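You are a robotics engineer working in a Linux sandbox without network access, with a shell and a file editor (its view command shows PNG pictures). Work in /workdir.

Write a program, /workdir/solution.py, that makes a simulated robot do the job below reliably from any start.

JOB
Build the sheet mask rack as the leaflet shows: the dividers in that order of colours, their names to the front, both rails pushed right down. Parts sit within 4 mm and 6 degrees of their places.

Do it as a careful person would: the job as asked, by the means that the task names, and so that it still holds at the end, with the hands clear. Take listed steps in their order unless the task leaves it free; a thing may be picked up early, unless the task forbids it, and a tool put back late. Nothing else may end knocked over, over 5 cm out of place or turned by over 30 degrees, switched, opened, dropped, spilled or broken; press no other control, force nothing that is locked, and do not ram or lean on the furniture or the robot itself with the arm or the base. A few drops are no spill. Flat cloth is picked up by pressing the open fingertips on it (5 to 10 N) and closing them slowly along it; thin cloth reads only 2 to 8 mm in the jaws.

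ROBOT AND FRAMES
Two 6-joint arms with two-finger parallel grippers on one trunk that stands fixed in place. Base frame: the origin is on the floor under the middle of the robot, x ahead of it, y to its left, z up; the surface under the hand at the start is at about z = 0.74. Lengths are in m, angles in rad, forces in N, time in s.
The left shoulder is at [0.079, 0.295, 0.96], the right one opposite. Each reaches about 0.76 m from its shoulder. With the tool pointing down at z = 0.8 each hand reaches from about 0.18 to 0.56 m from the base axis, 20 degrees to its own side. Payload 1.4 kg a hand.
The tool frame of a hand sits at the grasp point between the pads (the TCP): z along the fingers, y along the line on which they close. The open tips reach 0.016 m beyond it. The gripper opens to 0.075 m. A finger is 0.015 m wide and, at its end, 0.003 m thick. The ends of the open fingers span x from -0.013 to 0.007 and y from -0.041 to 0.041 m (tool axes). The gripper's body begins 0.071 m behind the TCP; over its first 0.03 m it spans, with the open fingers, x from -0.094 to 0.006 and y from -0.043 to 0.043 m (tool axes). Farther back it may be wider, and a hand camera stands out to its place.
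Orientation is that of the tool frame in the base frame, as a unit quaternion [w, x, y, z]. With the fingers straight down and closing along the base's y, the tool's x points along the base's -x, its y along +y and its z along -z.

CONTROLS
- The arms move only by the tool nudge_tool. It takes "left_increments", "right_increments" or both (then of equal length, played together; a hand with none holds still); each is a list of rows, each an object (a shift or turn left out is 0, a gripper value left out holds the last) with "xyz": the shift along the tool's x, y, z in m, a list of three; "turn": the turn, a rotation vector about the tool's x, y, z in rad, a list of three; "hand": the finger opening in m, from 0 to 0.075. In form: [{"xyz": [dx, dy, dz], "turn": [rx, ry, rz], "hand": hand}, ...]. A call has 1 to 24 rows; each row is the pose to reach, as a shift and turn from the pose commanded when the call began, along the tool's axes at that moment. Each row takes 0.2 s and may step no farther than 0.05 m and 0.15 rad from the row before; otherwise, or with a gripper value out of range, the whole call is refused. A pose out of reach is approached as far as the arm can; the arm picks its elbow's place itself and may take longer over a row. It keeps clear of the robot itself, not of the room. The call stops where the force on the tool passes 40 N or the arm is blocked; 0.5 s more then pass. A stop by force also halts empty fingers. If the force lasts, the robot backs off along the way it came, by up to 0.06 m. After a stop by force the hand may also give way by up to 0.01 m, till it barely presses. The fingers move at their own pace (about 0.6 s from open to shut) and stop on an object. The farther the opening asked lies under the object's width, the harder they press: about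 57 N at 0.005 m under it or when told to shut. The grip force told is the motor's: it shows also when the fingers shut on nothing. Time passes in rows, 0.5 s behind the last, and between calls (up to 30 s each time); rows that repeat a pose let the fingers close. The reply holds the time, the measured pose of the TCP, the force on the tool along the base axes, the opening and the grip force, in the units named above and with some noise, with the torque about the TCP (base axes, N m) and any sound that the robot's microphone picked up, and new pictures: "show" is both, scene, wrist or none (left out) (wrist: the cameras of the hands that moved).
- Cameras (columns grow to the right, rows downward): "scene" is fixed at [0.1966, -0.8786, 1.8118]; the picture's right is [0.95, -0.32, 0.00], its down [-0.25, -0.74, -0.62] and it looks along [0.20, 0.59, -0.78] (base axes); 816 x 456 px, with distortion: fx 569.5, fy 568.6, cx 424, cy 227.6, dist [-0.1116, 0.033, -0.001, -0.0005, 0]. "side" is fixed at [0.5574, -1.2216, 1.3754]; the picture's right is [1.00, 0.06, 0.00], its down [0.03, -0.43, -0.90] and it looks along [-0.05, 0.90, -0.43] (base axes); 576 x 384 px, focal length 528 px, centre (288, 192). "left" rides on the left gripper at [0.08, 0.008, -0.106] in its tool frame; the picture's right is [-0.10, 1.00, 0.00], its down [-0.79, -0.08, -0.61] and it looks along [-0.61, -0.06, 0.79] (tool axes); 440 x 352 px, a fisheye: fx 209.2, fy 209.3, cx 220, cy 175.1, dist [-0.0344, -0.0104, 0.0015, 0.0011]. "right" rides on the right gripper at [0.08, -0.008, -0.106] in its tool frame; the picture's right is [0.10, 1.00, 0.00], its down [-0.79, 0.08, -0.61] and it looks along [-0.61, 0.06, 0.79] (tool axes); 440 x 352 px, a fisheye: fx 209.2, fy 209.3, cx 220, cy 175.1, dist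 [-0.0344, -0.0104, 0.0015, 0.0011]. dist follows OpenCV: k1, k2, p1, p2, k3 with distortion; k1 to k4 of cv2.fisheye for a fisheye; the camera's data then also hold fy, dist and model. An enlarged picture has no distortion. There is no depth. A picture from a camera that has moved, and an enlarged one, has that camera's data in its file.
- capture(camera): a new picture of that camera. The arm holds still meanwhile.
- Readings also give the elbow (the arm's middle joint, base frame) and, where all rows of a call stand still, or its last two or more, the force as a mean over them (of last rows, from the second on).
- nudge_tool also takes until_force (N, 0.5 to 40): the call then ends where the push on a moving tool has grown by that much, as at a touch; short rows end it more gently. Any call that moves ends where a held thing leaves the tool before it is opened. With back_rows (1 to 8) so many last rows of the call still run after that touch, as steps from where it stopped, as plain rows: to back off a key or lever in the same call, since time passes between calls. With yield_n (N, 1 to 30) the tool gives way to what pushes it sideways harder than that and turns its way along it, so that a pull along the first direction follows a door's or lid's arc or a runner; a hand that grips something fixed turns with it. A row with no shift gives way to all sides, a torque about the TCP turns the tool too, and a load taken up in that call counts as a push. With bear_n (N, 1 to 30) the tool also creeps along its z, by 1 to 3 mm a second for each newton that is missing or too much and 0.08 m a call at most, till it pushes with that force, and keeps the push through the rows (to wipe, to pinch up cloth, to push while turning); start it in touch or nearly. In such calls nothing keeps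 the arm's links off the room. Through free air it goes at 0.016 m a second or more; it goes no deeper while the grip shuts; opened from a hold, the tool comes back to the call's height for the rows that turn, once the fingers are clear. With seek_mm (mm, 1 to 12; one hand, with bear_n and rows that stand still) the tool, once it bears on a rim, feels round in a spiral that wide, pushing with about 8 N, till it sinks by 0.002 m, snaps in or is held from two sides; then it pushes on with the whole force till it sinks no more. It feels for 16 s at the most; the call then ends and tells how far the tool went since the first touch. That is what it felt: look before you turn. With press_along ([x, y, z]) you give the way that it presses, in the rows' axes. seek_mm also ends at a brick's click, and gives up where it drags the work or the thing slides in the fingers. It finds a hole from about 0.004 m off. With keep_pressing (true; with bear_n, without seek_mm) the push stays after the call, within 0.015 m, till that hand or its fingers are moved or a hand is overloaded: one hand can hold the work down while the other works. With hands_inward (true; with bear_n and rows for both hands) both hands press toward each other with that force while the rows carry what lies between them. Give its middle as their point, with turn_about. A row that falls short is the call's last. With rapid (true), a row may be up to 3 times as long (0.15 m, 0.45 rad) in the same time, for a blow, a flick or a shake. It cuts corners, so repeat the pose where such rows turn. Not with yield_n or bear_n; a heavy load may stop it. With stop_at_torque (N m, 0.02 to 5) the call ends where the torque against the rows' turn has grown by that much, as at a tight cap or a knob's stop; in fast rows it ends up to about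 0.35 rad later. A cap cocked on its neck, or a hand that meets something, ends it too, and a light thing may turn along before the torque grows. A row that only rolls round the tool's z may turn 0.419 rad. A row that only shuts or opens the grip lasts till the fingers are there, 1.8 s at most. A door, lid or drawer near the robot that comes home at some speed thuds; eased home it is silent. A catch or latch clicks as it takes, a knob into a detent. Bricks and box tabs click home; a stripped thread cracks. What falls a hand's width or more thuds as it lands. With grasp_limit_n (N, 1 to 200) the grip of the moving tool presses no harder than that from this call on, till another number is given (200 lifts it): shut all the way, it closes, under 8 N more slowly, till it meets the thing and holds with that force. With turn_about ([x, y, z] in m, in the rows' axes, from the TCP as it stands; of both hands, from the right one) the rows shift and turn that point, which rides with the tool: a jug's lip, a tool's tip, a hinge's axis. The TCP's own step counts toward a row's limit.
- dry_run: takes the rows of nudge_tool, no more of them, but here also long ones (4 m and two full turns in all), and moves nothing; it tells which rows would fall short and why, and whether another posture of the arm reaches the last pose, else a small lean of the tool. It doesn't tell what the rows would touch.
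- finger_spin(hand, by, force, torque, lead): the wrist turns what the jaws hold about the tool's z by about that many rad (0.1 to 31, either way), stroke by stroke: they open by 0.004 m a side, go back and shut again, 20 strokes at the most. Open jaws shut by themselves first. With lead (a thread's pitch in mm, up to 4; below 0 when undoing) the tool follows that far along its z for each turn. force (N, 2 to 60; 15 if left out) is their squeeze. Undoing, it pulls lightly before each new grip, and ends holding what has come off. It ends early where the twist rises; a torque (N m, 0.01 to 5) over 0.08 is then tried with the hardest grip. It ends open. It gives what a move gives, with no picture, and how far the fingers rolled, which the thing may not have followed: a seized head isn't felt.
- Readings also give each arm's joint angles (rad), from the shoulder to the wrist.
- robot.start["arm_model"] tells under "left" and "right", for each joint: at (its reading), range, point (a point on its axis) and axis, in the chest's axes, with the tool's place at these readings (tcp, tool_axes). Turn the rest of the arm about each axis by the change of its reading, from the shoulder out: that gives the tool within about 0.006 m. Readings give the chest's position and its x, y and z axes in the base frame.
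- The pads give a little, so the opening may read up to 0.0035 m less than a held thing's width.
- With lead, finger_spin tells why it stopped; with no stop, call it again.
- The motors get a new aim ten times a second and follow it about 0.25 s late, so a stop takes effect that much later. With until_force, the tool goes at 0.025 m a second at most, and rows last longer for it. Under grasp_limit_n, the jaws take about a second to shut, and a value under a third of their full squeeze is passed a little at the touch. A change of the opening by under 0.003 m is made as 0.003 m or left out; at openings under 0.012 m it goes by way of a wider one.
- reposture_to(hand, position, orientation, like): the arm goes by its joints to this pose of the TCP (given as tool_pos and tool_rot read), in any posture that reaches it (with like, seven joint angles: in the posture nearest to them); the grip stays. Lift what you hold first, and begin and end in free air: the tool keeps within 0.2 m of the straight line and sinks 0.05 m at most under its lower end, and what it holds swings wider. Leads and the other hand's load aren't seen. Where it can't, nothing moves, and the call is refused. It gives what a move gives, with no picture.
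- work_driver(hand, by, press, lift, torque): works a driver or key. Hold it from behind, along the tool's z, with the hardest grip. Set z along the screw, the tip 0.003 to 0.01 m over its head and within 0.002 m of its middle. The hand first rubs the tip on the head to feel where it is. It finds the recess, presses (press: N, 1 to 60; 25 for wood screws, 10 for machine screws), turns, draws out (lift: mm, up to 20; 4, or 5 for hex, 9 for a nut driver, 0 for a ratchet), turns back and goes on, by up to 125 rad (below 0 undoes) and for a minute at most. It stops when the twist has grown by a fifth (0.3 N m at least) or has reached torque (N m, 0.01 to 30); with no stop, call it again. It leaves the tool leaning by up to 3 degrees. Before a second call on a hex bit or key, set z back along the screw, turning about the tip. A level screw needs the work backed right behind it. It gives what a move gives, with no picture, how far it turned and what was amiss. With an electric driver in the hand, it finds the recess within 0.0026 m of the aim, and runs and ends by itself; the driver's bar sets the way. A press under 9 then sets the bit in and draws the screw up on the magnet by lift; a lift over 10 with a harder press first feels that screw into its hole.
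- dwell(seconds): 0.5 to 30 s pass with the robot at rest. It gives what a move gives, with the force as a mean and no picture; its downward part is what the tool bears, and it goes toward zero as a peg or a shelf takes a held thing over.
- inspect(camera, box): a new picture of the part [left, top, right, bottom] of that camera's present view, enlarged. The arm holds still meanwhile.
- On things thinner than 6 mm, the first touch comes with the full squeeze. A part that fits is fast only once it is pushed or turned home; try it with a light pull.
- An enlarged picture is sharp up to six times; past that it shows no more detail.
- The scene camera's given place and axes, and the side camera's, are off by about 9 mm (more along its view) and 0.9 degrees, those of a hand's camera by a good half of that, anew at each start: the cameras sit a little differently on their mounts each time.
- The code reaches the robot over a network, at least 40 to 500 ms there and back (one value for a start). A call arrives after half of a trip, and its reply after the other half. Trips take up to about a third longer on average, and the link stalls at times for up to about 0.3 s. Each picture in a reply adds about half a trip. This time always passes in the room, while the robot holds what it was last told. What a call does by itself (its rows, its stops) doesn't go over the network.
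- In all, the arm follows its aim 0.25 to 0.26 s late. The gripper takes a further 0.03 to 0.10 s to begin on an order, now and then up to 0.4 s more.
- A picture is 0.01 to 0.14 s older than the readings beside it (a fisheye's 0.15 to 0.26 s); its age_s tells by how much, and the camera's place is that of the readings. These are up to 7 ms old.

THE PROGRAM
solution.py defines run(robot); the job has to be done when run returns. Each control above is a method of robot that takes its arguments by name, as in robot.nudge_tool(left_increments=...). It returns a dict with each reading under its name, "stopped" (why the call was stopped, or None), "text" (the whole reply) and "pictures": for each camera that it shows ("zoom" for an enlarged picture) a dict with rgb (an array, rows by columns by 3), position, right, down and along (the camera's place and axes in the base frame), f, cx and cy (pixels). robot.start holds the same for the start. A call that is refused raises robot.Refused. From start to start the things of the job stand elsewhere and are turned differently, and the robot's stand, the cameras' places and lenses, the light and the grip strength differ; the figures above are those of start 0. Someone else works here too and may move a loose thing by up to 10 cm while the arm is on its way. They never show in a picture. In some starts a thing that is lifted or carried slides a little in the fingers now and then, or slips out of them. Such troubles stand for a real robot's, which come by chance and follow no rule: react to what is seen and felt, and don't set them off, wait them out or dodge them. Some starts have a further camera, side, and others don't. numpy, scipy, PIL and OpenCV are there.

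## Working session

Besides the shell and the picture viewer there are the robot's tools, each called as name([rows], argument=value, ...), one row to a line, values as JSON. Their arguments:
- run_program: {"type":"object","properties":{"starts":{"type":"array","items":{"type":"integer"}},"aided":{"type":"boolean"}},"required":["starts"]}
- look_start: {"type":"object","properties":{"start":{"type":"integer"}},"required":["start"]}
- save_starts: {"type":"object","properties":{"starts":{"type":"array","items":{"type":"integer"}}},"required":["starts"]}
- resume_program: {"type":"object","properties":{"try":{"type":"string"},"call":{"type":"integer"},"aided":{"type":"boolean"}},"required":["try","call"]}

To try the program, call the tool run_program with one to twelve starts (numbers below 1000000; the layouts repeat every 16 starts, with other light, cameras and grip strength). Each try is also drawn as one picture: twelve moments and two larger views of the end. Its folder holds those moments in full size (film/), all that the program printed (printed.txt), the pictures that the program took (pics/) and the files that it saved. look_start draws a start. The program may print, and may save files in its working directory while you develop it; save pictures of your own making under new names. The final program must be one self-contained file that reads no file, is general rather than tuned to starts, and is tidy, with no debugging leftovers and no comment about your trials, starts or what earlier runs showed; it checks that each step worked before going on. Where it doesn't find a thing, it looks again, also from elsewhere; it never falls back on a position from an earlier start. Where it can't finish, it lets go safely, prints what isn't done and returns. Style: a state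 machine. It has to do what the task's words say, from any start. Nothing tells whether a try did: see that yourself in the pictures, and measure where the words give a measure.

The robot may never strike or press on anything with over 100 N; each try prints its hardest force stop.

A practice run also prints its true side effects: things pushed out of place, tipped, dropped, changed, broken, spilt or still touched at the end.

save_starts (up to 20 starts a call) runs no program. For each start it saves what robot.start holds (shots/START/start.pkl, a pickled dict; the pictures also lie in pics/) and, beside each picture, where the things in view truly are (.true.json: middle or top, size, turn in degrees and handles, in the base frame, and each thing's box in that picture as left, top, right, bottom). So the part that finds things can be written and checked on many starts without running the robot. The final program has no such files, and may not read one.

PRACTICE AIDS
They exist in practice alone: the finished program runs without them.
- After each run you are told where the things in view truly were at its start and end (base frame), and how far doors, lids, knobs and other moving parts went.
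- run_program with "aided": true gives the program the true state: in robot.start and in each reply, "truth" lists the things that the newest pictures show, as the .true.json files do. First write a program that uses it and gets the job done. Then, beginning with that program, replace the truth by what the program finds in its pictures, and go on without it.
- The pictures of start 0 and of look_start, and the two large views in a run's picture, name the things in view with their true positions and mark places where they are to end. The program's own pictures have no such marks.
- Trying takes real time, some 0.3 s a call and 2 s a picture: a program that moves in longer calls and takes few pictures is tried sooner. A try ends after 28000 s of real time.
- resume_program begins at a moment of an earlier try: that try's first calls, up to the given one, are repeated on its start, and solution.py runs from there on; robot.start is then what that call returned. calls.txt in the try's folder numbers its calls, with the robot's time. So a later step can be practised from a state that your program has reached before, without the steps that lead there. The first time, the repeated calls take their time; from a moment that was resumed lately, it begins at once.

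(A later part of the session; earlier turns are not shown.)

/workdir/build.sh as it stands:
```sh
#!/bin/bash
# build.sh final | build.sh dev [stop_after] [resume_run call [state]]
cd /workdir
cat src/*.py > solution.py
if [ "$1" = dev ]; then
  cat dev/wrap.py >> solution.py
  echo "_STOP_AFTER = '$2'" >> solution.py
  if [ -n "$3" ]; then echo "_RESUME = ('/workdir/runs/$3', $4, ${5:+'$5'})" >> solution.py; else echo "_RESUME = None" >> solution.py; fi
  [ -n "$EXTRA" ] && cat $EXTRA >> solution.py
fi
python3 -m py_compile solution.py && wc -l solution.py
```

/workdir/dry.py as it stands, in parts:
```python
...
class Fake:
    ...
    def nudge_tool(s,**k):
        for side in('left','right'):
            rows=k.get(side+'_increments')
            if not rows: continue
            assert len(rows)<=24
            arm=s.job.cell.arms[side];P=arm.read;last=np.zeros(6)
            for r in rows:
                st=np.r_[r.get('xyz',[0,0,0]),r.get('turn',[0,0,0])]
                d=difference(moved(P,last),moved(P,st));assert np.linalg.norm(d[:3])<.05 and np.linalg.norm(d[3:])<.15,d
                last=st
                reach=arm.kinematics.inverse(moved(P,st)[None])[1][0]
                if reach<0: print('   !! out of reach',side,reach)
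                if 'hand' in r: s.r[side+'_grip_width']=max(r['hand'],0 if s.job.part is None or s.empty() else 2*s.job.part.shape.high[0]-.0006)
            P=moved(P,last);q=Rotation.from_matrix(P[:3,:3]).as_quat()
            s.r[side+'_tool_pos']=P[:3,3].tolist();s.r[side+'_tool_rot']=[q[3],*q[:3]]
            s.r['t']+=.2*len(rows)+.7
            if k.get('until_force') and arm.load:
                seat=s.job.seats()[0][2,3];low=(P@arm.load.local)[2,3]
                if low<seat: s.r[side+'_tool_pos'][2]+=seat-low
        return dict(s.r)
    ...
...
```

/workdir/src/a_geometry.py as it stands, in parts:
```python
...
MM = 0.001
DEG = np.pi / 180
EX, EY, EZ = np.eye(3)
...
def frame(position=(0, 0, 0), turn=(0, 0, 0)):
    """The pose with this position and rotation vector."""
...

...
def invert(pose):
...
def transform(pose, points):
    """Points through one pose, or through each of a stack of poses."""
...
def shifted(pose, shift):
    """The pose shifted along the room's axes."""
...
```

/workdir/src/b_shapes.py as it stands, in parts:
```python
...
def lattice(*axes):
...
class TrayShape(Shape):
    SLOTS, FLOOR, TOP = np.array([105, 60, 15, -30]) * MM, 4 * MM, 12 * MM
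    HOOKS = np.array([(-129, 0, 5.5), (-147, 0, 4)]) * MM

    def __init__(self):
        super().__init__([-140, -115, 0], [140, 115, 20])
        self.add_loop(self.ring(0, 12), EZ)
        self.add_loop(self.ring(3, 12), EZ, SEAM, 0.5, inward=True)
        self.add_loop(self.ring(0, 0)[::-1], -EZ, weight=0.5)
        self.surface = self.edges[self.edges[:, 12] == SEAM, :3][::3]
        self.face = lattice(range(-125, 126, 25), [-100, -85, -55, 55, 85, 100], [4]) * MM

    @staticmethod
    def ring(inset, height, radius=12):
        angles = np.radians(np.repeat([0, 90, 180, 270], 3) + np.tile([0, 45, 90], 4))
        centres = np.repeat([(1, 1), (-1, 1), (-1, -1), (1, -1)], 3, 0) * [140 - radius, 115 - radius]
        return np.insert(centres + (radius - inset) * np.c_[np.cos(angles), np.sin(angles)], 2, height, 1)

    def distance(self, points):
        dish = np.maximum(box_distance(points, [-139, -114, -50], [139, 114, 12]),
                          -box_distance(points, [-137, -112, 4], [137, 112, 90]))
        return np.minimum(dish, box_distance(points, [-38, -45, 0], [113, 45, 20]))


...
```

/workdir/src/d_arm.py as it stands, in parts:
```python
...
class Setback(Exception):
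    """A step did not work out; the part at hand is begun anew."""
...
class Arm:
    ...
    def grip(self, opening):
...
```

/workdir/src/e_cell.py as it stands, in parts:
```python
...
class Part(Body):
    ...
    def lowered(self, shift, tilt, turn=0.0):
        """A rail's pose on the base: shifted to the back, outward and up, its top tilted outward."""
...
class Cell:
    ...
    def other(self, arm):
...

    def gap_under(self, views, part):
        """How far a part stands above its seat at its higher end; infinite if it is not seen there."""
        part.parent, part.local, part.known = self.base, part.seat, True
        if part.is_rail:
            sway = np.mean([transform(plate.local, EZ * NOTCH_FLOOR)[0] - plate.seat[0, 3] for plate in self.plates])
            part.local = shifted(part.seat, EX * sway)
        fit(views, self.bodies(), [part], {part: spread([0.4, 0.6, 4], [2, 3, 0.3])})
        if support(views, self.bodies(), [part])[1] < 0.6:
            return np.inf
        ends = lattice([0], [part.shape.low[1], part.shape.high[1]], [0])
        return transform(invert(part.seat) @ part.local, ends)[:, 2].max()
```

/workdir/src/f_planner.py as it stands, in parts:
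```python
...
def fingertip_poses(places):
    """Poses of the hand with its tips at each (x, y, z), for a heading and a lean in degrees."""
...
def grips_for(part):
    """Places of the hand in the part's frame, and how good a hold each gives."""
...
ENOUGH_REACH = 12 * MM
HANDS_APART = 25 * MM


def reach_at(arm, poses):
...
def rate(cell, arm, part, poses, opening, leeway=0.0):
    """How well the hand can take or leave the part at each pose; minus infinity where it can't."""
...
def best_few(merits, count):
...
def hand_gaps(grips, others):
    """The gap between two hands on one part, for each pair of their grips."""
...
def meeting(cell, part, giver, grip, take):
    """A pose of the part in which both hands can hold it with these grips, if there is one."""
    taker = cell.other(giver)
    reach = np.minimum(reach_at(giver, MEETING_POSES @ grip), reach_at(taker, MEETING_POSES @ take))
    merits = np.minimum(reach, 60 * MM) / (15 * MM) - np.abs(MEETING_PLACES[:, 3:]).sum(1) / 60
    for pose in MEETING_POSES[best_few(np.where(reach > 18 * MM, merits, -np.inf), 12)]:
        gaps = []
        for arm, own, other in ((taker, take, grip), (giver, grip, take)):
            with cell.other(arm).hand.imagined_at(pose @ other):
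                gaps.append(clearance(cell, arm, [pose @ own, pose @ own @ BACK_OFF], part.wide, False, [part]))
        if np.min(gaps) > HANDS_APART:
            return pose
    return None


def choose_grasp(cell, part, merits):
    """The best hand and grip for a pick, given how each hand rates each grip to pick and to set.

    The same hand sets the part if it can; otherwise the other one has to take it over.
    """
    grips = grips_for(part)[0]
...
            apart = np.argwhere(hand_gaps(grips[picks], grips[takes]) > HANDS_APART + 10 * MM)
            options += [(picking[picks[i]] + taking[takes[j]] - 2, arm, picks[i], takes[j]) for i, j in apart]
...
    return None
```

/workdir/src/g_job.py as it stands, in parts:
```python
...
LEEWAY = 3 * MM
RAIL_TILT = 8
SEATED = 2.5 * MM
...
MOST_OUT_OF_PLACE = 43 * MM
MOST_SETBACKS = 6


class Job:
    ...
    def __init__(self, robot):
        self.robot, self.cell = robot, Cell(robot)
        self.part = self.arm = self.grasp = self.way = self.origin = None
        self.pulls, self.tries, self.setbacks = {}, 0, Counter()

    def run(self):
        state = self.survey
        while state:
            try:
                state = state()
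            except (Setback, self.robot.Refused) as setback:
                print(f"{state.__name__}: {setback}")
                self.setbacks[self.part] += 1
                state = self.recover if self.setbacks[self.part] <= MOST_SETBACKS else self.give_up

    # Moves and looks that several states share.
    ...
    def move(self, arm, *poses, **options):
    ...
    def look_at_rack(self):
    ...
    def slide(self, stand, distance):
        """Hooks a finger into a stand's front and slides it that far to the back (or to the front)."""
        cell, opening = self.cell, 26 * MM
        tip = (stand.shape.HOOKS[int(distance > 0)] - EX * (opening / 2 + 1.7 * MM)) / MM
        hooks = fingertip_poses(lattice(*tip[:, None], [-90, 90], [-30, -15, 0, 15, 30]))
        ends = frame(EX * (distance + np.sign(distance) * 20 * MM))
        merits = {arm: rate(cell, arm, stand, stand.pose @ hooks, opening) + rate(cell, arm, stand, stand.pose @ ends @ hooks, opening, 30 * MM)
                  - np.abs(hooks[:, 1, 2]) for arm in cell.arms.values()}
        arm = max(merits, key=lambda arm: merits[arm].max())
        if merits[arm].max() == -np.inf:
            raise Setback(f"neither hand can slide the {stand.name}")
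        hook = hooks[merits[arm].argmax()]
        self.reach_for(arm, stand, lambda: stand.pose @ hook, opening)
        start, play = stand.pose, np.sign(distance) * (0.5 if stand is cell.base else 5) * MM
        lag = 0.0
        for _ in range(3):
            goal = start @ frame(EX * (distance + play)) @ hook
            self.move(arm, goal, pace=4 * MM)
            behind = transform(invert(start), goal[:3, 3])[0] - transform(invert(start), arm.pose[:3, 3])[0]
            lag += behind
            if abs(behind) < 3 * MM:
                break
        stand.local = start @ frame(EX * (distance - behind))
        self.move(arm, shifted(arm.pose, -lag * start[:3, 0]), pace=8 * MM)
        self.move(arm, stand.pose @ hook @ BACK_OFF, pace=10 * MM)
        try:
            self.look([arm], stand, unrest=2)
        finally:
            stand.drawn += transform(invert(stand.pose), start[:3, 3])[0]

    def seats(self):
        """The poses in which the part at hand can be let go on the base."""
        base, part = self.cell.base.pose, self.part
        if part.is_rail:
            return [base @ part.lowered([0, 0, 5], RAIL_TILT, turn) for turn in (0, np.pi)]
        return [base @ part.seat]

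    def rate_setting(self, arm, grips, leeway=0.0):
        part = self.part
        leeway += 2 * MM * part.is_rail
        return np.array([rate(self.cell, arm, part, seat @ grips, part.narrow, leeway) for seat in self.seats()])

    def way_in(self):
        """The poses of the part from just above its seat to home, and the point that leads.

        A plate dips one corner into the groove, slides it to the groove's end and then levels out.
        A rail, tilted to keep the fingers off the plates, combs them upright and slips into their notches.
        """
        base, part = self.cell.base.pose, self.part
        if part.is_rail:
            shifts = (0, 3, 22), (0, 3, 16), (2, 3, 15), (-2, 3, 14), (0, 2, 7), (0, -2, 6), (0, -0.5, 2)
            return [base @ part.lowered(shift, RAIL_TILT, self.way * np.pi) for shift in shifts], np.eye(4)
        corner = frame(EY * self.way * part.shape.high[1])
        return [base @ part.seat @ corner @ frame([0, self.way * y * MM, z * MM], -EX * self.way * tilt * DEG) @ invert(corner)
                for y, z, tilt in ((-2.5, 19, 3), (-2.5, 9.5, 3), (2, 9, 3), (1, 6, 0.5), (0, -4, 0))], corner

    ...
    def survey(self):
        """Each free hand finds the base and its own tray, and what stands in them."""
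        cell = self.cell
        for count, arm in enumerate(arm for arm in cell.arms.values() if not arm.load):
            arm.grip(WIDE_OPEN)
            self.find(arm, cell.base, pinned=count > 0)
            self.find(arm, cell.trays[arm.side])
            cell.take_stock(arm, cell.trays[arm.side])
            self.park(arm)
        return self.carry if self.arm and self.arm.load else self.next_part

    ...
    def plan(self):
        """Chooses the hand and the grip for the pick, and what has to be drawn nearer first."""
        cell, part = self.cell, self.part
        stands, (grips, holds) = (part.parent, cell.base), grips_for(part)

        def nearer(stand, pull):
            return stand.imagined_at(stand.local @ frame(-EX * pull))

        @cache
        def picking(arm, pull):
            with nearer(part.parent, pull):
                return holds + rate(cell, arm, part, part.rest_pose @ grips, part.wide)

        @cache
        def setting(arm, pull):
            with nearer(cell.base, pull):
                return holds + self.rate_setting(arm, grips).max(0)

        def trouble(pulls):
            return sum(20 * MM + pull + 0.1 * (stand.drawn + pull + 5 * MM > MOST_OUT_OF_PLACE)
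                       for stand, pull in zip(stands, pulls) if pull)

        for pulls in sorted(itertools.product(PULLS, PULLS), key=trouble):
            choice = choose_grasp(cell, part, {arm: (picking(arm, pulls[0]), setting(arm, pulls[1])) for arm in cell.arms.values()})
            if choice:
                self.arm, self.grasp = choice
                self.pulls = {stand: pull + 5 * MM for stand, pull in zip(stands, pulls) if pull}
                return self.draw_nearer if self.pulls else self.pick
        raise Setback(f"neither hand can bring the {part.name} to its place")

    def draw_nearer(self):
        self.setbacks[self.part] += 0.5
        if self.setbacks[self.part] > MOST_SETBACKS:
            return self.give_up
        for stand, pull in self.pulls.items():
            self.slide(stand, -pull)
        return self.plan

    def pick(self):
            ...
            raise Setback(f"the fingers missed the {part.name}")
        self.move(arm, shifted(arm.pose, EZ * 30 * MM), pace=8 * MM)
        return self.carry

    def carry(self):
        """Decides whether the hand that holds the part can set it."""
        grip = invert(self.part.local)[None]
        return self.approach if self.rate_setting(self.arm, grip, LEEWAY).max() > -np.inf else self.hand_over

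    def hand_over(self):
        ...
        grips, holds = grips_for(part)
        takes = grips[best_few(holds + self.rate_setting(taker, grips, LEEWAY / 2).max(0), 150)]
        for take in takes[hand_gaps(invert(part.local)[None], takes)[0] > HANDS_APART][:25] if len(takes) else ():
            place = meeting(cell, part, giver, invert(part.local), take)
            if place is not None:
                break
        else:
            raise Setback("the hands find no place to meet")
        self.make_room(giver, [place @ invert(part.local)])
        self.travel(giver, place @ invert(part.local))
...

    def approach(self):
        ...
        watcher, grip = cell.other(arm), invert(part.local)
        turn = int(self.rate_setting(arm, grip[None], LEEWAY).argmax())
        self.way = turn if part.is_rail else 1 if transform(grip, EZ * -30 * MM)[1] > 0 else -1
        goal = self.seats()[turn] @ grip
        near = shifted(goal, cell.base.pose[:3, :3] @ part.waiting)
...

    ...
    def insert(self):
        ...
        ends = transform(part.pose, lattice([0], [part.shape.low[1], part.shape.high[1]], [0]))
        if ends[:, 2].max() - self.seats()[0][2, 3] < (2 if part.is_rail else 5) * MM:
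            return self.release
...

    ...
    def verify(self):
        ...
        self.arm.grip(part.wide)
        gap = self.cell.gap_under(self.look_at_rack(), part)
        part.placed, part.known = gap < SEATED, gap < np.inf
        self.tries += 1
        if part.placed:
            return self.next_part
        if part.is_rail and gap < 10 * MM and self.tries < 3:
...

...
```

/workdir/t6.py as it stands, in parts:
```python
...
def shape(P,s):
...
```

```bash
    options = [(total[i], arm, i, None) for arm in merits for total in [sum(merits[arm])] for i in best_few(total, 1)]
    for arm, (picking, _) in merits.items():
        taking = merits[cell.other(arm)][1]
        if picking.max() + taking.max() - 2 > max([option[0] for option in options], default=-np.inf):
            picks, takes = best_few(picking, 120), best_few(taking, 100)
            apart = np.argwhere(hand_gaps(grips[picks], grips[takes]) > HANDS_APART + 10 * MM)
            options += [(picking[picks[i]] + taking[takes[j]] - 2, arm, picks[i], takes[j]) for i, j in apart]
    for _, arm, pick, take in sorted(options, key=lambda option: -option[0])[:25]:
        if take is None or meeting(cell, part, arm, grips[pick], grips[take]) is not None:
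            return arm, grips[pick]
    return None
E
python3 - <<'E'
def sub(f,a,b):
    s=open(f).read(); assert s.count(a)==1,(f,a,s.count(a)); open(f,'w').write(s.replace(a,b))
import os;os.chdir('/workdir')
sub('src/f_planner.py','BACK_OFF = frame(EZ * -45 * MM)\n','BACK_OFF, NEARLY = frame(EZ * -45 * MM), frame(EZ * -12 * MM)\n')
sub('dry.py','''    def take_stock(arm):''','''    def take_stock(arm,stand):''')
sub('dry.py',"frame([x*MM,0,TRAY_FLOOR])","frame([x*MM,0,TrayShape.FLOOR])")
sub('dry.py',"c.look_at_load=lambda *a,**k:True","c.look_at_load=lambda *a,**k:True\n    def gu(v,p): p.local=p.seat;return 0\n    c.gap_under=gu;_dev.support=lambda *a:(100,1)")
sub('dev/wrap.py','''"survey next_part plan pick carry hand_over approach align insert release press inspect_rack search draw_nearer recover "''','''"survey next_part plan pick carry hand_over approach align insert release press verify search draw_nearer recover "''')
sub('dev/wrap.py','''_desc(job.grasp) if name == "pick" else ""), flush=True)''','''_desc(job.grasp) if name == "pick" else
                  {s.name: round(d / MM) for s, d in job.pulls.items()} if name == "draw_nearer" else ""), flush=True)''')
sub('dev/wrap.py','''        if isinstance(v, View) or callable(v): return None''','''        if isinstance(v, tuple) and v and id(v[0]) in ids: return ("@tuple", [enc(x) for x in v])
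        if isinstance(v, View) or callable(v): return None''')
sub('dev/wrap.py','''            if v[0] == "@set":''','''            if v[0] == "@tuple": return tuple(dec(x) for x in v[1])
            if v[0] == "@set":''')
E
cat > drysum.sh <<'E'
#!/bin/bash
cd /workdir; python3 dry.py >/dev/null
a=("$@"); h=$(( (${#a[@]}+1)/2 ))
(OMP_NUM_THREADS=1 OPENBLAS_NUM_THREADS=1 python3 dry.py ${a[@]:0:$h} > /tmp/d1.txt 2>&1 & sleep 1; OMP_NUM_THREADS=1 OPENBLAS_NUM_THREADS=1 python3 dry.py ${a[@]:$h} > /tmp/d2.txt 2>&1; wait)
cat /tmp/d1.txt /tmp/d2.txt | grep -E "===|PICK|ALIGN|DRAW|FINAL|^[a-zA-Z_ ]+:|!!|Error" | awk '/===/{printf "\n%s ",$3;next} /PICK/{printf "| %s%s %s>",substr($5,1,3),substr($6,1,1),substr($7,1,1);next} /ALIGN/{printf "%s ",substr($7,1,1);next} /DRAW/{$1=$2=$3=$4=$5=$6=$7="";printf "%s",$0;next} /FINAL/{printf " %s %s",$2,$3;next} {printf " ** %s",$0}' | tr -s ' '; echo
E
chmod +x drysum.sh; ./drysum.sh 0 1 2 3 4 5 6 7 8 9 10 11 12 13 14 15
```

```text
0 | bacp r>r | olid l>r | cucd r>r | blud r>r | pomd r>r | hond l>l | alod r>r | lefr r>r | rigr r>r t502 cpu39
1 | bacp r>r | olid l>r | cucd r>r | blud r>r | pomd r>r | hond l>l | alod r>r | lefr r>r | rigr r>r t502 cpu68
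2 {'right tray': 29, 'base': 40}| bacp r>r | olid l>r | cucd r>r | blud r>r | pomd r>r | hond l>l | alod r>r | lefr r>r | rigr r>r t549 cpu105
3 | bacp r>r | olid l>r | cucd r>r | blud l>l | pomd r>r | hond l>l | alod r>r | lefr l>l | rigr r>r t507 cpu136
4 {'right tray': 40, 'base': 17}| bacp r>r | olid l>r | cucd r>r | blud l>r | pomd r>r | hond l>l | alod r>r | lefr r>r | rigr r>r t580 cpu172
5 | bacp r>r | olid l>r | cucd r>r | blud l>r | pomd r>r | hond l>l | alod r>r | lefr l>l | rigr r>r t523 cpu206
6 {'right tray': 60, 'base': 29}| bacp r>r | olid l>r | cucd r>r | blud l>l | pomd r>r {'left tray': 40}| hond l>l | alod r>r | lefr l>l | rigr r>r t528 cpu233
7 ** !! out of reach left -0.0014908483577881146 {'right tray': 17, 'base': 80}| bacp r>r | olid l>r | cucd r>r | blud l>l | pomd r>r {'left tray': 29}| hond l>l | alod r>r | lefr r>r | rigr r>r t560 cpu269 ** final_check: neither hand can slide the base t597 cpu269 ** final_check: neither hand can slide the base t621 cpu270 ** final_check: neither hand can slide the base t644 cpu270 ** final_check: neither hand can slide the base t668 cpu270 ** final_check: neither hand can slide the base t691 cpu271 ** final_check: neither hand can slide the base t715 cpu271 ** final_check: neither hand can slide the base ** Not done: 
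8 {'right tray': 29, 'base': 40}| bacp r>r | olid l>r | cucd r>r | blud l>l | pomd r>r | hond l>l | alod r>r | lefr l>l | rigr r>r t515 cpu30
9 {'right tray': 40, 'base': 17}| bacp r>r | olid l>r | cucd r>r | blud l>l | pomd r>r | hond l>l | alod r>r | lefr l>l | rigr r>r t556 cpu68
10 | bacp r>r | olid l>r | cucd r>r | blud l>r | pomd r>r | hond l>l | alod r>r | lefr r>r | rigr r>r t538 cpu102
11 | bacp r>r | olid l>r | cucd r>r | blud l>r | pomd r>r | hond l>l | alod r>r | lefr r>r | rigr r>r t536 cpu138
12 {'right tray': 40, 'base': 40}| bacp r>r | olid l>r | cucd r>r | blud r>r | pomd r>r | hond l>l | alod r>r | lefr r>r | rigr r>r t559 cpu171
13 | bacp r>r | olid l>r | cucd r>r | blud l>l | pomd r>r | hond l>l | alod r>r | lefr r>r | rigr r>r t504 cpu201
14 {'right tray': 60, 'base': 29}| bacp r>r | olid l>r | cucd r>r | blud l>l | pomd r>r {'left tray': 17}| hond l>l | alod r>r | lefr l>l | rigr r>r t527 cpu233
15 {'right tray': 40, 'base': 29}| bacp r>r | olid l>r | cucd r>r | blud l>r | pomd r>r | hond l>l | alod r>r | lefr r>r | rigr r>r t554 cpu266
```

```bash
cd /workdir && python3 - <<'E'
def sub(f,a,b):
    s=open(f).read(); assert s.count(a)==1,(f,a,s.count(a)); open(f,'w').write(s.replace(a,b))
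s=open('src/f_planner.py').read()
s=s[:s.index('def choose_grasp')]+'''def choose_handover(cell, part, giver, grip, setting):
    """The other hand's grip and the part's pose for a handover, given each hand's merits for setting.

    If the other hand cannot set the part, it holds it so that the giver can take it back.
    """
    grips, holds = grips_for(part)

    def leave_room(choices, others):
        if not len(choices) or not len(others):
            return []
        return list(choices[(hand_gaps(others, grips[choices]) > HANDS_APART).any(0)])

    takes = leave_room(best_few(setting[cell.other(giver)], 150), grip[None])[:25]
    relays = np.array(leave_room(best_few(holds, 300), grip[None])[:80])
    for take in takes + leave_room(relays, grips[best_few(setting[giver], 8)])[:25]:
        place = meeting(cell, part, giver, grip, grips[take])
        if place is not None:
            return grips[take], place
    return None


def choose_grasp(cell, part, picking, setting):
    """The best hand and grip for a pick, given each hand's merits of each grip for picking and setting."""
    grips, options = grips_for(part)[0], []
    for arm in picking:
        picks, taking = best_few(picking[arm], 120), setting[cell.other(arm)]
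        both = picking[arm] + setting[arm]
        options += [(both[i], arm, i, False) for i in best_few(both, 1)]
        options += [(picking[arm][i] + setting[arm].max() - 2 * HANDOVER_COST, arm, i, True) for i in picks[:30:6]]
        if picking[arm].max() + taking.max() - HANDOVER_COST > both.max():
            takes = best_few(taking, 100)
            after = np.where(hand_gaps(grips[picks], grips[takes]) > HANDS_APART + 10 * MM, taking[takes], -np.inf).max(1)
            options += [(picking[arm][i] + merit - HANDOVER_COST, arm, i, True) for i, merit in zip(picks, after)]
    for i in best_few(np.array([option[0] for option in options]), 10):
        _, arm, pick, handed_over = options[i]
        if not handed_over or choose_handover(cell, part, arm, grips[pick], setting):
            return arm, grips[pick]
    return None
'''
s=s.replace("HANDS_APART = 25 * MM\n","HANDS_APART = 25 * MM\nHANDOVER_COST = 2\n")
open('src/f_planner.py','w').write(s)
sub('src/g_job.py','''            choice = choose_grasp(cell, part, {arm: (picking(arm, pulls[0]), setting(arm, pulls[1])) for arm in cell.arms.values()})
''','''            choice = choose_grasp(cell, part, {arm: picking(arm, pulls[0]) for arm in cell.arms.values()},
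                                  {arm: setting(arm, pulls[1]) for arm in cell.arms.values()})
''')
sub('src/g_job.py','''        takes = grips[best_few(holds + self.rate_setting(taker, grips, LEEWAY / 2).max(0), 150)]
        for take in takes[hand_gaps(invert(part.local)[None], takes)[0] > HANDS_APART][:25] if len(takes) else ():
            place = meeting(cell, part, giver, invert(part.local), take)
            if place is not None:
                break
        else:
            raise Setback("the hands find no place to meet")
''','''        setting = {arm: holds + self.rate_setting(arm, grips, LEEWAY / 2).max(0) for arm in (giver, taker)}
        choice = choose_handover(cell, part, giver, invert(part.local), setting)
        self.tries += 1
        if not choice or self.tries > 4:
            raise Setback("the hands find no way to pass it on")
        take, place = choice
''')
sub('src/g_job.py','''        self.move(arm, shifted(arm.pose, EZ * 30 * MM), pace=8 * MM)
        return self.carry''','''        self.move(arm, shifted(arm.pose, EZ * 30 * MM), pace=8 * MM)
        self.tries = 0
        return self.carry''')
sub('src/g_job.py','''        cell, opening = self.cell, 26 * MM
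        tip = (stand.shape.HOOKS[int(distance > 0)] - EX * (opening / 2 + 1.7 * MM)) / MM
        hooks = fingertip_poses(lattice(*tip[:, None], [-90, 90], [-30, -15, 0, 15, 30]))
''','''        cell = self.cell
        opening, tilt = (0, 25 * DEG) if distance > 0 else (26 * MM, 0)
        tip = frame(stand.shape.HOOKS[int(distance > 0)], -EY * tilt) @ frame(-EX * (opening / 2 + 1.7 * MM))
        hooks = tip @ fingertip_poses(lattice([0], [0], [0], [-90, 90], [-30, -15, 0, 15, 30]))
''')
sub('drysum.sh','PICK|ALIGN|','PICK|ALIGN|HAND_OVER|')
sub('drysum.sh','/ALIGN/{','/HAND_OVER/{printf "x";next} /ALIGN/{')
E
./drysum.sh 2 4 6 7 8 9 12 14 15 0
```

```text
2 {'right tray': 29, 'base': 40}| bacp r>r | olid l>xr | cucd r>r | blud r>r | pomd r>r | hond l>l | alod r>r | lefr r>r | rigr r>r t549 cpu35
4 {'right tray': 40, 'base': 17}| bacp r>r | olid l>xr | cucd r>r | blud l>xr | pomd r>r | hond l>l | alod r>r | lefr r>r | rigr r>r t580 cpu68
6 {'right tray': 40, 'base': 17}| bacp r>xxr | olid l>xr | cucd r>r | blud l>xr | pomd r>r {'left tray': 40}| hond l>l | alod r>r | lefr l>l | rigr r>r t619 cpu102
7 ** !! out of reach left -0.0014908483577881146 {'right tray': 17, 'base': 80}| bacp r>r | olid l>xr | cucd r>r | blud l>l | pomd r>r {'left tray': 29}| hond l>l | alod r>r | lefr r>r | rigr r>r t560 cpu140
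8 {'right tray': 17, 'base': 17}| bacp r>xxr | olid l>xr | cucd r>r | blud l>xr | pomd r>r | hond l>l | alod r>r | lefr l>l | rigr r>r t595 cpu175
9 {'right tray': 40, 'base': 17}| bacp r>r | olid l>xr | cucd r>r | blud l>l | pomd r>r | hond l>l | alod r>r | lefr l>l | rigr r>r t556 cpu35
12 {'right tray': 40, 'base': 40}| bacp r>r | olid l>xr | cucd r>r | blud r>r | pomd r>r | hond l>l | alod r>r | lefr r>r | rigr r>r t559 cpu68
14 {'right tray': 40} {'right tray': 17} {'base': 29}| bacp r>r | olid l>xr | cucd r>r | blud l>l | pomd r>r {'left tray': 17}| hond l>l | alod r>r | lefr l>l | rigr r>r t540 cpu98 ** final_check: neither hand can slide the right tray t576 cpu99 ** final_check: neither hand can slide the right tray t598 cpu99 ** final_check: neither hand can slide the right tray t620 cpu99 ** final_check: neither hand can slide the right tray t642 cpu99 ** final_check: neither hand can slide the right tray t665 cpu100 ** final_check: neither hand can slide the right tray t687 cpu100 ** final_check: neither hand can slide the right tray ** Not done: 
15 {'right tray': 40}| bacp r>xxr | olid l>xr | cucd r>r | blud l>xr | pomd r>r | hond l>xr | alod r>r | lefr r>r | rigr r>r t603 cpu136
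0 | bacp r>r | olid l>xr | cucd r>r | blud r>r | pomd r>r | hond l>l | alod r>r | lefr r>r | rigr r>r t502 cpu164
```

```bash
cd /workdir && python3 - <<'E'
def sub(f,a,b):
    s=open(f).read(); assert s.count(a)==1,(f,a,s.count(a)); open(f,'w').write(s.replace(a,b))
s=open('src/f_planner.py').read()
s=s[:s.index('def choose_handover')]+'''def choose_handover(cell, part, giver, grip, taking):
    """The other hand's grip and the part's pose for a handover, given that hand's merits for its grips."""
    takes = grips_for(part)[0][best_few(taking, 150)]
    for take in takes[hand_gaps(grip[None], takes)[0] > HANDS_APART][:25] if len(takes) else ():
        place = meeting(cell, part, giver, grip, take)
        if place is not None:
            return take, place
    return None


def choose_grasp(cell, part, picking, setting, staging):
    """The best hand and grip for a pick, given how each hand rates each grip for each step.

    The same hand sets the part, or hands it over, or stands it in the front groove to grip it anew.
    """
    grips, options = grips_for(part)[0], []
    regrip = max(merits.max() for merits in setting.values()) - REGRIP_COST
    for arm in picking:
        direct, taking = picking[arm] + setting[arm], setting[cell.other(arm)]
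        for merits in (direct, picking[arm] + staging[arm] + regrip):
            options += [(merits[i], arm, i, False) for i in best_few(merits, 1)]
        if picking[arm].max() + taking.max() - HANDOVER_COST > direct.max():
            picks, takes = best_few(picking[arm], 120), best_few(taking, 100)
            after = np.where(hand_gaps(grips[picks], grips[takes]) > HANDS_APART + 10 * MM, taking[takes], -np.inf).max(1)
            options += [(picking[arm][i] + merit - HANDOVER_COST, arm, i, True) for i, merit in zip(picks, after)]
    for i in best_few(np.array([option[0] for option in options]), 150):
        _, arm, pick, handed_over = options[i]
        if not handed_over or choose_handover(cell, part, arm, grips[pick], setting[cell.other(arm)]):
            return arm, grips[pick]
    return None
'''
s=s.replace("HANDOVER_COST = 2\n","HANDOVER_COST, REGRIP_COST = 2, 5\n")
open('src/f_planner.py','w').write(s)
G='src/g_job.py'
sub(G,'''            with nearer(cell.base, pull):
                return holds + self.rate_setting(arm, grips).max(0)
''','''            with nearer(cell.base, pull):
                return [holds + self.rate_setting(arm, grips, berth).max(0) for berth in self.berths()]
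''')
sub(G,'''            choice = choose_grasp(cell, part, {arm: picking(arm, pulls[0]) for arm in cell.arms.values()},
                                  {arm: setting(arm, pulls[1]) for arm in cell.arms.values()})
''','''            if part.parent is cell.base and pulls[0] != pulls[1]:
                continue
            choice = choose_grasp(cell, part, {arm: picking(arm, pulls[0]) for arm in cell.arms.values()},
                                  *({arm: setting(arm, pulls[1])[i] for arm in cell.arms.values()} for i in (0, -1)))
''')
sub(G,'''    def seats(self):
        """The poses in which the part at hand can be let go on the base."""
        base, part = self.cell.base.pose, self.part
        if part.is_rail:
            return [base @ part.lowered([0, 0, 5], RAIL_TILT, turn) for turn in (0, np.pi)]
        return [base @ part.seat]

    def rate_setting(self, arm, grips, leeway=0.0):
        part = self.part
        leeway += 2 * MM * part.is_rail
        return np.array([rate(self.cell, arm, part, seat @ grips, part.narrow, leeway) for seat in self.seats()])
''','''    def berths(self):
        """Where on the base the part at hand may go: its seat, and for a plate the free front groove."""
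        front = self.cell.plates[-1].seat
        return [self.part.seat] + [front] * (not self.part.is_rail and self.part.parent is not self.cell.base)

    def releases(self, berth):
        """The poses in which the part at hand can be let go there."""
        base, part = self.cell.base.pose, self.part
        if part.is_rail:
            return [base @ part.lowered([0, 0, 5], RAIL_TILT, turn) for turn in (0, np.pi)]
        return [base @ berth]

    def rate_setting(self, arm, grips, berth, leeway=0.0):
        part = self.part
        leeway += 2 * MM * part.is_rail
        return np.array([rate(self.cell, arm, part, pose @ grips, part.narrow, leeway) for pose in self.releases(berth)])
''')
sub(G,"[base @ part.seat @ corner @","[base @ self.berth @ corner @")
sub(G,'''        """Decides whether the hand that holds the part can set it."""
        grip = invert(self.part.local)[None]
        return self.approach if self.rate_setting(self.arm, grip, LEEWAY).max() > -np.inf else self.hand_over
''','''        """Decides how the part gets to its seat: straight, by the other hand or by the front groove."""
        cell, part, arm = self.cell, self.part, self.arm
        grip, (grips, holds) = invert(part.local), grips_for(part)
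        for self.berth in self.berths():
            if self.rate_setting(arm, grip[None], self.berth, LEEWAY).max() > -np.inf:
                return self.approach
            taking = holds + self.rate_setting(cell.other(arm), grips, self.berth, LEEWAY / 2).max(0)
            self.handover = choose_handover(cell, part, arm, grip, taking)
            if self.handover:
                return self.hand_over
        raise Setback(f"the {part.name} is held so that it cannot be set")
''')
sub(G,'''        taker = cell.other(giver)
        grips, holds = grips_for(part)
        setting = {arm: holds + self.rate_setting(arm, grips, LEEWAY / 2).max(0) for arm in (giver, taker)}
        choice = choose_handover(cell, part, giver, invert(part.local), setting)
        self.tries += 1
        if not choice or self.tries > 4:
            raise Setback("the hands find no way to pass it on")
        take, place = choice
''','''        taker, (take, place) = cell.other(giver), self.handover
''')
sub(G,'''        self.move(arm, shifted(arm.pose, EZ * 30 * MM), pace=8 * MM)
        self.tries = 0
''','''        self.move(arm, shifted(arm.pose, EZ * 30 * MM), pace=8 * MM)
''')
sub(G,"self.rate_setting(arm, grip[None], LEEWAY).argmax()","self.rate_setting(arm, grip[None], self.berth, LEEWAY).argmax()")
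sub(G,"goal = self.seats()[turn] @ grip","goal = self.releases(self.berth)[turn] @ grip")
sub(G,"self.seats()[0][2, 3]","self.releases(self.berth)[0][2, 3]")
sub(G,"self.part = self.arm = self.grasp = self.way = self.origin = None","self.part = self.arm = self.grasp = self.handover = self.berth = self.way = self.origin = None")
sub(G,'''        gap = self.cell.gap_under(self.look_at_rack(), part)
        part.placed, part.known = gap < SEATED, gap < np.inf
        self.tries += 1
        if part.placed:
''','''        gap = self.cell.gap_under(self.look_at_rack(), part, self.berth)
        part.placed, part.known = gap < SEATED and np.allclose(self.berth, part.seat), gap < np.inf
        self.tries += 1
        if gap < SEATED:
''')
sub(G,'''        self.setbacks[self.part] += 0.5
        if self.setbacks[self.part] > MOST_SETBACKS:
            return self.give_up
''','')
sub(G,'''        state = self.survey
        while state:
            try:
''','''        state = self.survey
        while state:
            self.steps[self.part] += 1
            if self.steps[self.part] > MOST_STEPS:
                state = self.give_up
            try:
''')
sub(G,'''                self.setbacks[self.part] += 1
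                state = self.recover if self.setbacks[self.part] <= MOST_SETBACKS else self.give_up
''','''                self.steps[self.part] += 5
                state = self.recover
''')
sub(G,"self.pulls, self.tries, self.setbacks = {}, 0, Counter()","self.pulls, self.tries, self.steps = {}, 0, Counter()")
sub(G,"MOST_SETBACKS = 6\n","MOST_STEPS = 90\n")
C='src/e_cell.py'
sub(C,'''    def gap_under(self, views, part):
        """How far a part stands above its seat at its higher end; infinite if it is not seen there."""
        part.parent, part.local, part.known = self.base, part.seat, True''','''    def gap_under(self, views, part, berth):
        """How far a part stands above a berth at its higher end; infinite if it is not seen there."""
        part.parent, part.local, part.known = self.base, berth, True''')
sub(C,"part.local = shifted(part.seat, EX * sway)","part.local = shifted(berth, EX * sway)")
sub(C,"transform(invert(part.seat) @ part.local, ends)","transform(invert(berth) @ part.local, ends)")
sub('dry.py',"def gu(v,p): p.local=p.seat","def gu(v,p,b): p.local=b")
sub('dry.py',"s.job.seats()[0][2,3]","s.job.releases(s.job.berth)[0][2,3]")
sub('src/b_shapes.py',"(-147, 0, 4)","(-147, 0, 7)")
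E
./drysum.sh 2 4 6 7 8 9 12 14 15 0
```

```text
2 | bacp r>r | bacp r>r | olid l>xr | cucd r>r | blud r>r | pomd r>r | hond l>xr | alod r>r | lefr r>r | rigr r>r t555 cpu33
4 {'right tray': 17}| bacp r>r | bacp r>r | olid l>xr | cucd r>r | blud l>xr | pomd r>r | hond l>l | alod r>r | lefr r>r | rigr r>r t572 cpu66
6 {'right tray': 40, 'base': 17}| bacp r>r | bacp r>r | olid l>xr | cucd r>r | blud l>xr | pomd r>r {'left tray': 40}| hond l>l | alod r>r | lefr l>l | rigr r>r t590 cpu108
7 ** !! out of reach left -0.0014908483577881146| bacp r>r | bacp r>r | olid l>xr | cucd r>r | blud r>r | pomd r>r {'left tray': 29}| hond l>l | alod r>r | lefr r>r | rigr r>r t542 cpu147
8 {'right tray': 17, 'base': 17}| bacp r>r | bacp r>r | olid l>xr | cucd r>r | blud l>xr | pomd r>r | hond l>l | alod r>r | lefr l>l | rigr r>r t571 cpu195
9 {'right tray': 17}| bacp r>r | bacp r>r | olid l>xr | cucd r>r | blud l>xr | pomd r>r | hond l>l | alod r>r | lefr l>l | rigr r>r t579 cpu33
12 {'right tray': 17, 'base': 29}| bacp r>r | bacp r>r | olid l>xr | cucd r>r | blud r>r | pomd r>r | hond l>l | alod r>r | lefr r>r | rigr r>r t575 cpu68
14 {'right tray': 17}| bacp r>r | bacp r>r | olid l>xr | cucd r>r | blud l>xr | pomd r>r {'left tray': 17}| hond l>l | alod r>r | lefr r>r | rigr r>r t593 cpu105
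15 {'right tray': 29}| bacp r>r | bacp r>r | olid l>xr | cucd r>r | blud l>xr | pomd r>r | hond l>xr | alod r>r | lefr r>r | rigr r>r t580 cpu149
0 | bacp r>r | olid l>xr | cucd r>r | blud r>r | pomd r>r | hond l>l | alod r>r | lefr r>r | rigr r>r t502 cpu194
```

```bash
cd /workdir && ./build.sh dev
```

```text
1874 solution.py
```

run_program(starts=[1,5,6,12], aided=true)

```text
start 1: the program ran to its end; ended at 809 s after 409 calls; force stops 0; side effects: none; picture: runs/016_start1/film.png
truly, at the start (base frame, m): grooved base middle [0.42, -0.173, 0.751], turned -102.0 degrees; back plate middle [0.532, -0.45, 0.811], turned -84.0 degrees; olive divider middle [0.488, 0.136, 0.801], turned -69.0 degrees; cucumber divider middle [0.481, -0.456, 0.801], turned -84.0 degrees; blueberry divider middle [0.446, 0.12, 0.801], turned -69.0 degrees; pomegranate divider middle [0.394, -0.466, 0.795], turned -84.0 degrees; honey divider middle [0.532, 0.153, 0.795], turned -69.0 degrees; aloe divider middle [0.439, -0.461, 0.795], turned -84.0 degrees; notched rail middle [0.348, 0.082, 0.755], turned 21.0 degrees; notched rail middle [0.333, -0.472, 0.755], turned 6.0 degrees; right file tray middle [0.424, -0.462, 0.75], turned -84.0 degrees
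truly, at the end (base frame, m): grooved base middle [0.42, -0.173, 0.751], turned -102.0 degrees; back plate middle [0.574, -0.433, 0.811], turned -97.0 degrees; olive divider middle [0.488, 0.136, 0.801], turned -69.0 degrees; cucumber divider middle [0.52, -0.416, 0.801], turned -97.0 degrees; blueberry divider middle [0.446, 0.12, 0.801], turned -69.0 degrees; pomegranate divider middle [0.431, -0.405, 0.795], turned -97.0 degrees; honey divider middle [0.532, 0.153, 0.795], turned -69.0 degrees; aloe divider middle [0.476, -0.411, 0.795], turned -97.0 degrees; notched rail middle [0.348, 0.082, 0.755], turned 21.0 degrees; notched rail middle [0.373, -0.4, 0.755], turned -6.0 degrees; right file tray middle [0.465, -0.41, 0.75], turned -97.0 degrees; left file tray middle [0.434, 0.115, 0.75], turned -69.0 degrees; rack leaflet middle [0.757, -0.071, 0.873], turned -79.0 degrees
pick: the fingers missed the back plate
   call 260   (['right hand out of reach, approached as far as the arm can'], 'row 3 (row 3: joint 4 at its end (1 is at the shoulder); short by 0.007 m and 0.0 rad)') 
      302 look FAIL [r 442 0.24]
pick: the fingers missed the back plate
   call 309   (['right hand out of reach, approached as far as the arm can'], 'row 3 (row 3: joint 4 at its end (1 is at the shoulder); short by 0.008 m and 0.0 rad)') 
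      350 look FAIL [r 476 0.31]
   call 353   (['right hand out of reach, approached as far as the arm can'], 'row 1 (row 1: joint 4 at its end (1 is at the shoulder); short by 0.011 m and 0.035 rad)') 
pick: the fingers missed the back plate
   call 357   (['right hand out of reach, approached as far as the arm can'], 'row 3 (row 3: joint 4 at its end (1 is at the shoulder); short by 0.008 m and 0.0 rad)') 
      372 locate FAIL [l 482 0.91]
      375 locate FAIL [l 479 0.98]
      404 look FAIL [r 422 0.29]
pick: the fingers missed the back plate
Not done: back plate, olive divider, cucumber divider, blueberry divider, pomegranate divider, honey divider, aloe divider, left rail, right rail

start 5: the program ran to its end; ended at 961 s after 522 calls; force stops 0; side effects: none; picture: runs/016_start5/film.png
truly, at the start (base frame, m): grooved base middle [0.436, -0.168, 0.751], turned -89.0 degrees; back plate middle [0.496, -0.439, 0.811], turned -93.0 degrees; olive divider middle [0.427, 0.213, 0.801], turned -95.0 degrees; cucumber divider middle [0.446, -0.437, 0.801], turned -93.0 degrees; blueberry divider middle [0.383, 0.217, 0.801], turned -95.0 degrees; pomegranate divider middle [0.358, -0.433, 0.795], turned -93.0 degrees; honey divider middle [0.475, 0.209, 0.795], turned -95.0 degrees; aloe divider middle [0.403, -0.435, 0.795], turned -93.0 degrees; notched rail middle [0.278, 0.226, 0.755], turned -5.0 degrees; notched rail middle [0.296, -0.43, 0.755], turned -3.0 degrees; left file tray middle [0.37, 0.218, 0.75], turned -95.0 degrees; right file tray middle [0.388, -0.434, 0.75], turned -93.0 degrees
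truly, at the end (base frame, m): grooved base middle [0.436, -0.168, 0.751], turned -89.0 degrees; back plate middle [0.524, -0.167, 0.814], turned -89.0 degrees; olive divider middle [0.495, -0.167, 0.804], turned -89.0 degrees; cucumber divider middle [0.467, -0.167, 0.804], turned -89.0 degrees; blueberry divider middle [0.439, -0.167, 0.804], turned -89.0 degrees; pomegranate divider middle [0.411, -0.168, 0.798], turned -89.0 degrees; honey divider middle [0.383, -0.168, 0.798], turned -89.0 degrees; aloe divider middle [0.355, -0.168, 0.798], turned -89.0 degrees; notched rail middle [0.438, -0.101, 0.81], turned 91.0 degrees; notched rail middle [0.44, -0.233, 0.81], turned 91.0 degrees; right file tray middle [0.388, -0.434, 0.75], turned -93.0 degrees; left file tray middle [0.37, 0.218, 0.75], turned -95.0 degrees
   call 364   (['right hand out of reach, approached as far as the arm can'], 'row 1 (row 1: the arm would meet the other arm; short by 0.007 m and 0.0 rad)') 
   call 365   (['right hand out of reach, approached as far as the arm can'], 'row 1 (row 1: the arm would meet the other arm; short by 0.007 m and 0.0 rad)') 
   call 368   (['right hand out of reach, approached as far as the arm can'], 'row 1 (row 1: the arm would meet the other arm; short by 0.006 m and 0.0 rad)') 
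   call 369   (['right hand out of reach, approached as far as the arm can'], 'row 1 (row 1: the arm would meet the other arm; short by 0.006 m and 0.0 rad)') 
   call 372   (['right hand out of reach, approached as far as the arm can'], 'row 1 (row 1: the arm would meet the other arm; short by 0.007 m and 0.0 rad)') 
   call 373   (['right hand out of reach, approached as far as the arm can'], 'row 1 (row 1: the arm would meet the other arm; short by 0.006 m and 0.0 rad)') 
   call 374   (['right hand out of reach, approached as far as the arm can'], 'row 2 (row 2: the arm would meet the other arm; short by 0.004 m and 0.0 rad)') 
   call 377   (['right hand out of reach, approached as far as the arm can'], 'row 5 (row 5: the arm would meet the other arm; short by 0.004 m and 0.0 rad)') 
insert: the aloe divider does not go in
      387 locate FAIL base 2.6/0.8 load 0.0/0.0 [l 360 0.48] (0 0.00)
      390 locate FAIL base 2.3/0.2 load 0.0/0.0 [l 366 0.49] (0 0.00)
      393 locate FAIL base 2.3/0.1 load 0.0/0.0 [l 303 0.63] (0 0.00)
   call 472 STOP stopped in row 7 (left hand): the force on the tool changed by as much as was as  
   call 515 STOP stopped in row 6 (right hand): the force on the tool changed by as much as was a

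start 6: the program ran to its end; ended at 709 s after 365 calls; force stops 0; side effects: none; picture: runs/016_start6/film.png
truly, at the start (base frame, m): grooved base middle [0.499, -0.116, 0.751], turned -89.0 degrees; back plate middle [0.582, -0.396, 0.811], turned -100.0 degrees; olive divider middle [0.534, 0.156, 0.801], turned -101.0 degrees; cucumber divider middle [0.532, -0.387, 0.801], turned -100.0 degrees; blueberry divider middle [0.49, 0.165, 0.801], turned -101.0 degrees; pomegranate divider middle [0.446, -0.372, 0.795], turned -100.0 degrees; honey divider middle [0.58, 0.147, 0.795], turned -101.0 degrees; aloe divider middle [0.49, -0.38, 0.795], turned -100.0 degrees; notched rail middle [0.387, 0.185, 0.755], turned -11.0 degrees; notched rail middle [0.384, -0.362, 0.755], turned -10.0 degrees; right file tray middle [0.475, -0.377, 0.75], turned -100.0 degrees; left file tray middle [0.477, 0.167, 0.75], turned -101.0 degrees
truly, at the end (base frame, m): grooved base middle [0.486, -0.116, 0.751], turned -89.0 degrees; back plate middle [0.598, -0.397, 0.811], turned -100.0 degrees; olive divider middle [0.534, 0.156, 0.801], turned -101.0 degrees; cucumber divider middle [0.543, -0.388, 0.801], turned -100.0 degrees; blueberry divider middle [0.49, 0.165, 0.801], turned -101.0 degrees; pomegranate divider middle [0.461, -0.374, 0.795], turned -100.0 degrees; honey divider middle [0.58, 0.147, 0.795], turned -101.0 degrees; aloe divider middle [0.505, -0.382, 0.795], turned -100.0 degrees; notched rail middle [0.387, 0.185, 0.755], turned -11.0 degrees; notched rail middle [0.426, -0.375, 0.755], turned -10.0 degrees; right file tray middle [0.489, -0.379, 0.75], turned -100.0 degrees; left file tray middle [0.477, 0.167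, 0.75], turned -101.0 degrees
      330 locate FAIL Rtray 2.2/0.2 [r 467 0.69]
      333 locate FAIL Rtray 1.6/0.1 [r 424 0.52]
      336 locate FAIL Rtray 3.2/0.1 [r 404 0.44]
      339 locate FAIL Rtray 2.6/0.2 [r 452 0.56]
survey: the right tray is not to be seen
      347 locate FAIL Rtray 0.5/0.1 [r 453 0.59]
      350 locate FAIL Rtray 1.3/0.1 [r 454 0.60]
      353 locate FAIL Rtray 0.4/0.1 [r 395 0.53]
      356 locate FAIL Rtray 2.0/0.1 [r 466 0.72]
      359 locate FAIL Rtray 1.9/0.1 [r 422 0.61]
      362 locate FAIL Rtray 2.8/0.0 [r 402 0.49]
      365 locate FAIL Rtray 2.3/0.2 [r 447 0.60]
survey: the right tray is not to be seen
Not done: back plate, olive divider, cucumber divider, blueberry divider, pomegranate divider, honey divider, aloe divider, left rail, right rail

start 12: the program ran to its end; ended at 1302 s after 558 calls; force stops 0; side effects: none; picture: runs/016_start12/film.png
truly, at the start (base frame, m): grooved base middle [0.483, -0.173, 0.751], turned -82.0 degrees; back plate middle [0.587, -0.437, 0.811], turned -88.0 degrees; olive divider middle [0.51, 0.11, 0.801], turned -87.0 degrees; cucumber divider middle [0.536, -0.438, 0.801], turned -88.0 degrees; blueberry divider middle [0.465, 0.108, 0.801], turned -87.0 degrees; pomegranate divider middle [0.449, -0.441, 0.795], turned -88.0 degrees; honey divider middle [0.557, 0.112, 0.795], turned -87.0 degrees; aloe divider middle [0.494, -0.44, 0.795], turned -88.0 degrees; notched rail middle [0.361, 0.103, 0.755], turned 3.0 degrees; notched rail middle [0.387, -0.444, 0.755], turned 2.0 degrees; right file tray middle [0.479, -0.44, 0.75], turned -88.0 degrees
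truly, at the end (base frame, m): grooved base middle [0.458, -0.176, 0.751], turned -81.0 degrees; back plate middle [0.545, -0.163, 0.814], turned -81.0 degrees; olive divider middle [0.517, -0.167, 0.804], turned -81.0 degrees; cucumber divider middle [0.489, -0.172, 0.804], turned -81.0 degrees; blueberry divider middle [0.462, -0.176, 0.804], turned -81.0 degrees; pomegranate divider middle [0.433, -0.18, 0.798], turned -81.0 degrees; honey divider middle [0.406, -0.184, 0.798], turned -81.0 degrees; aloe divider middle [0.378, -0.188, 0.798], turned -81.0 degrees; notched rail middle [0.452, -0.11, 0.81], turned -81.0 degrees; notched rail middle [0.472, -0.241, 0.81], turned 99.0 degrees; right file tray middle [0.479, -0.441, 0.75], turned -88.0 degrees; left file tray middle [0.453, 0.107, 0.75], turned -87.0 degrees
truly, parts that move: pink gift box right back ear turns from 90 (shut) to 0 (open) degrees: 0 at the start, 0 to 0 on the way, 0 at the end; pink gift box right lid wing turns from 90 (shut) to 0 (open) degrees: 0 at the start, 0 to 0 on the way, 0 at the end; pink gift box right front ear turns from 90 (shut) to 0 (open) degrees: -0 at the start, -0 to -0 on the way, -0 at the end; pink gift box right side turns from 90 (shut) to 0 (open) degrees: 0 at the start, 0 to 0 on the way, 0 at the end
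      14 locate FAIL [l 351 0.41]
   call 61 STOP stopped in row 12 (right hand): the force on the tool changed by as much as was   
   call 70 STOP stopped in row 16 (right hand): the force on the tool changed by as much as was   
verify: the back plate has not gone home
   call 366 STOP stopped in row 15 (right hand): the force on the tool changed by as much as was   
   call 398 STOP stopped in row 12 (right hand): the force on the tool changed by as much as was   
   call 407 STOP stopped in row 13 (right hand): the force on the tool changed by as much as was   
   call 435 STOP stopped in row 13 (right hand): the force on the tool changed by as much as was   
insert: the left rail does not go in
   call 464 STOP stopped in row 11 (right hand): the force on the tool changed by as much as was   
   call 486 STOP stopped in row 6 (right hand): the force on the tool changed by as much as was a  
   call 520 STOP stopped in row 14 (right hand): the force on the tool changed by as much as was   
   call 551 STOP stopped in row 7 (right hand): the force on the tool changed by as much as was a
```

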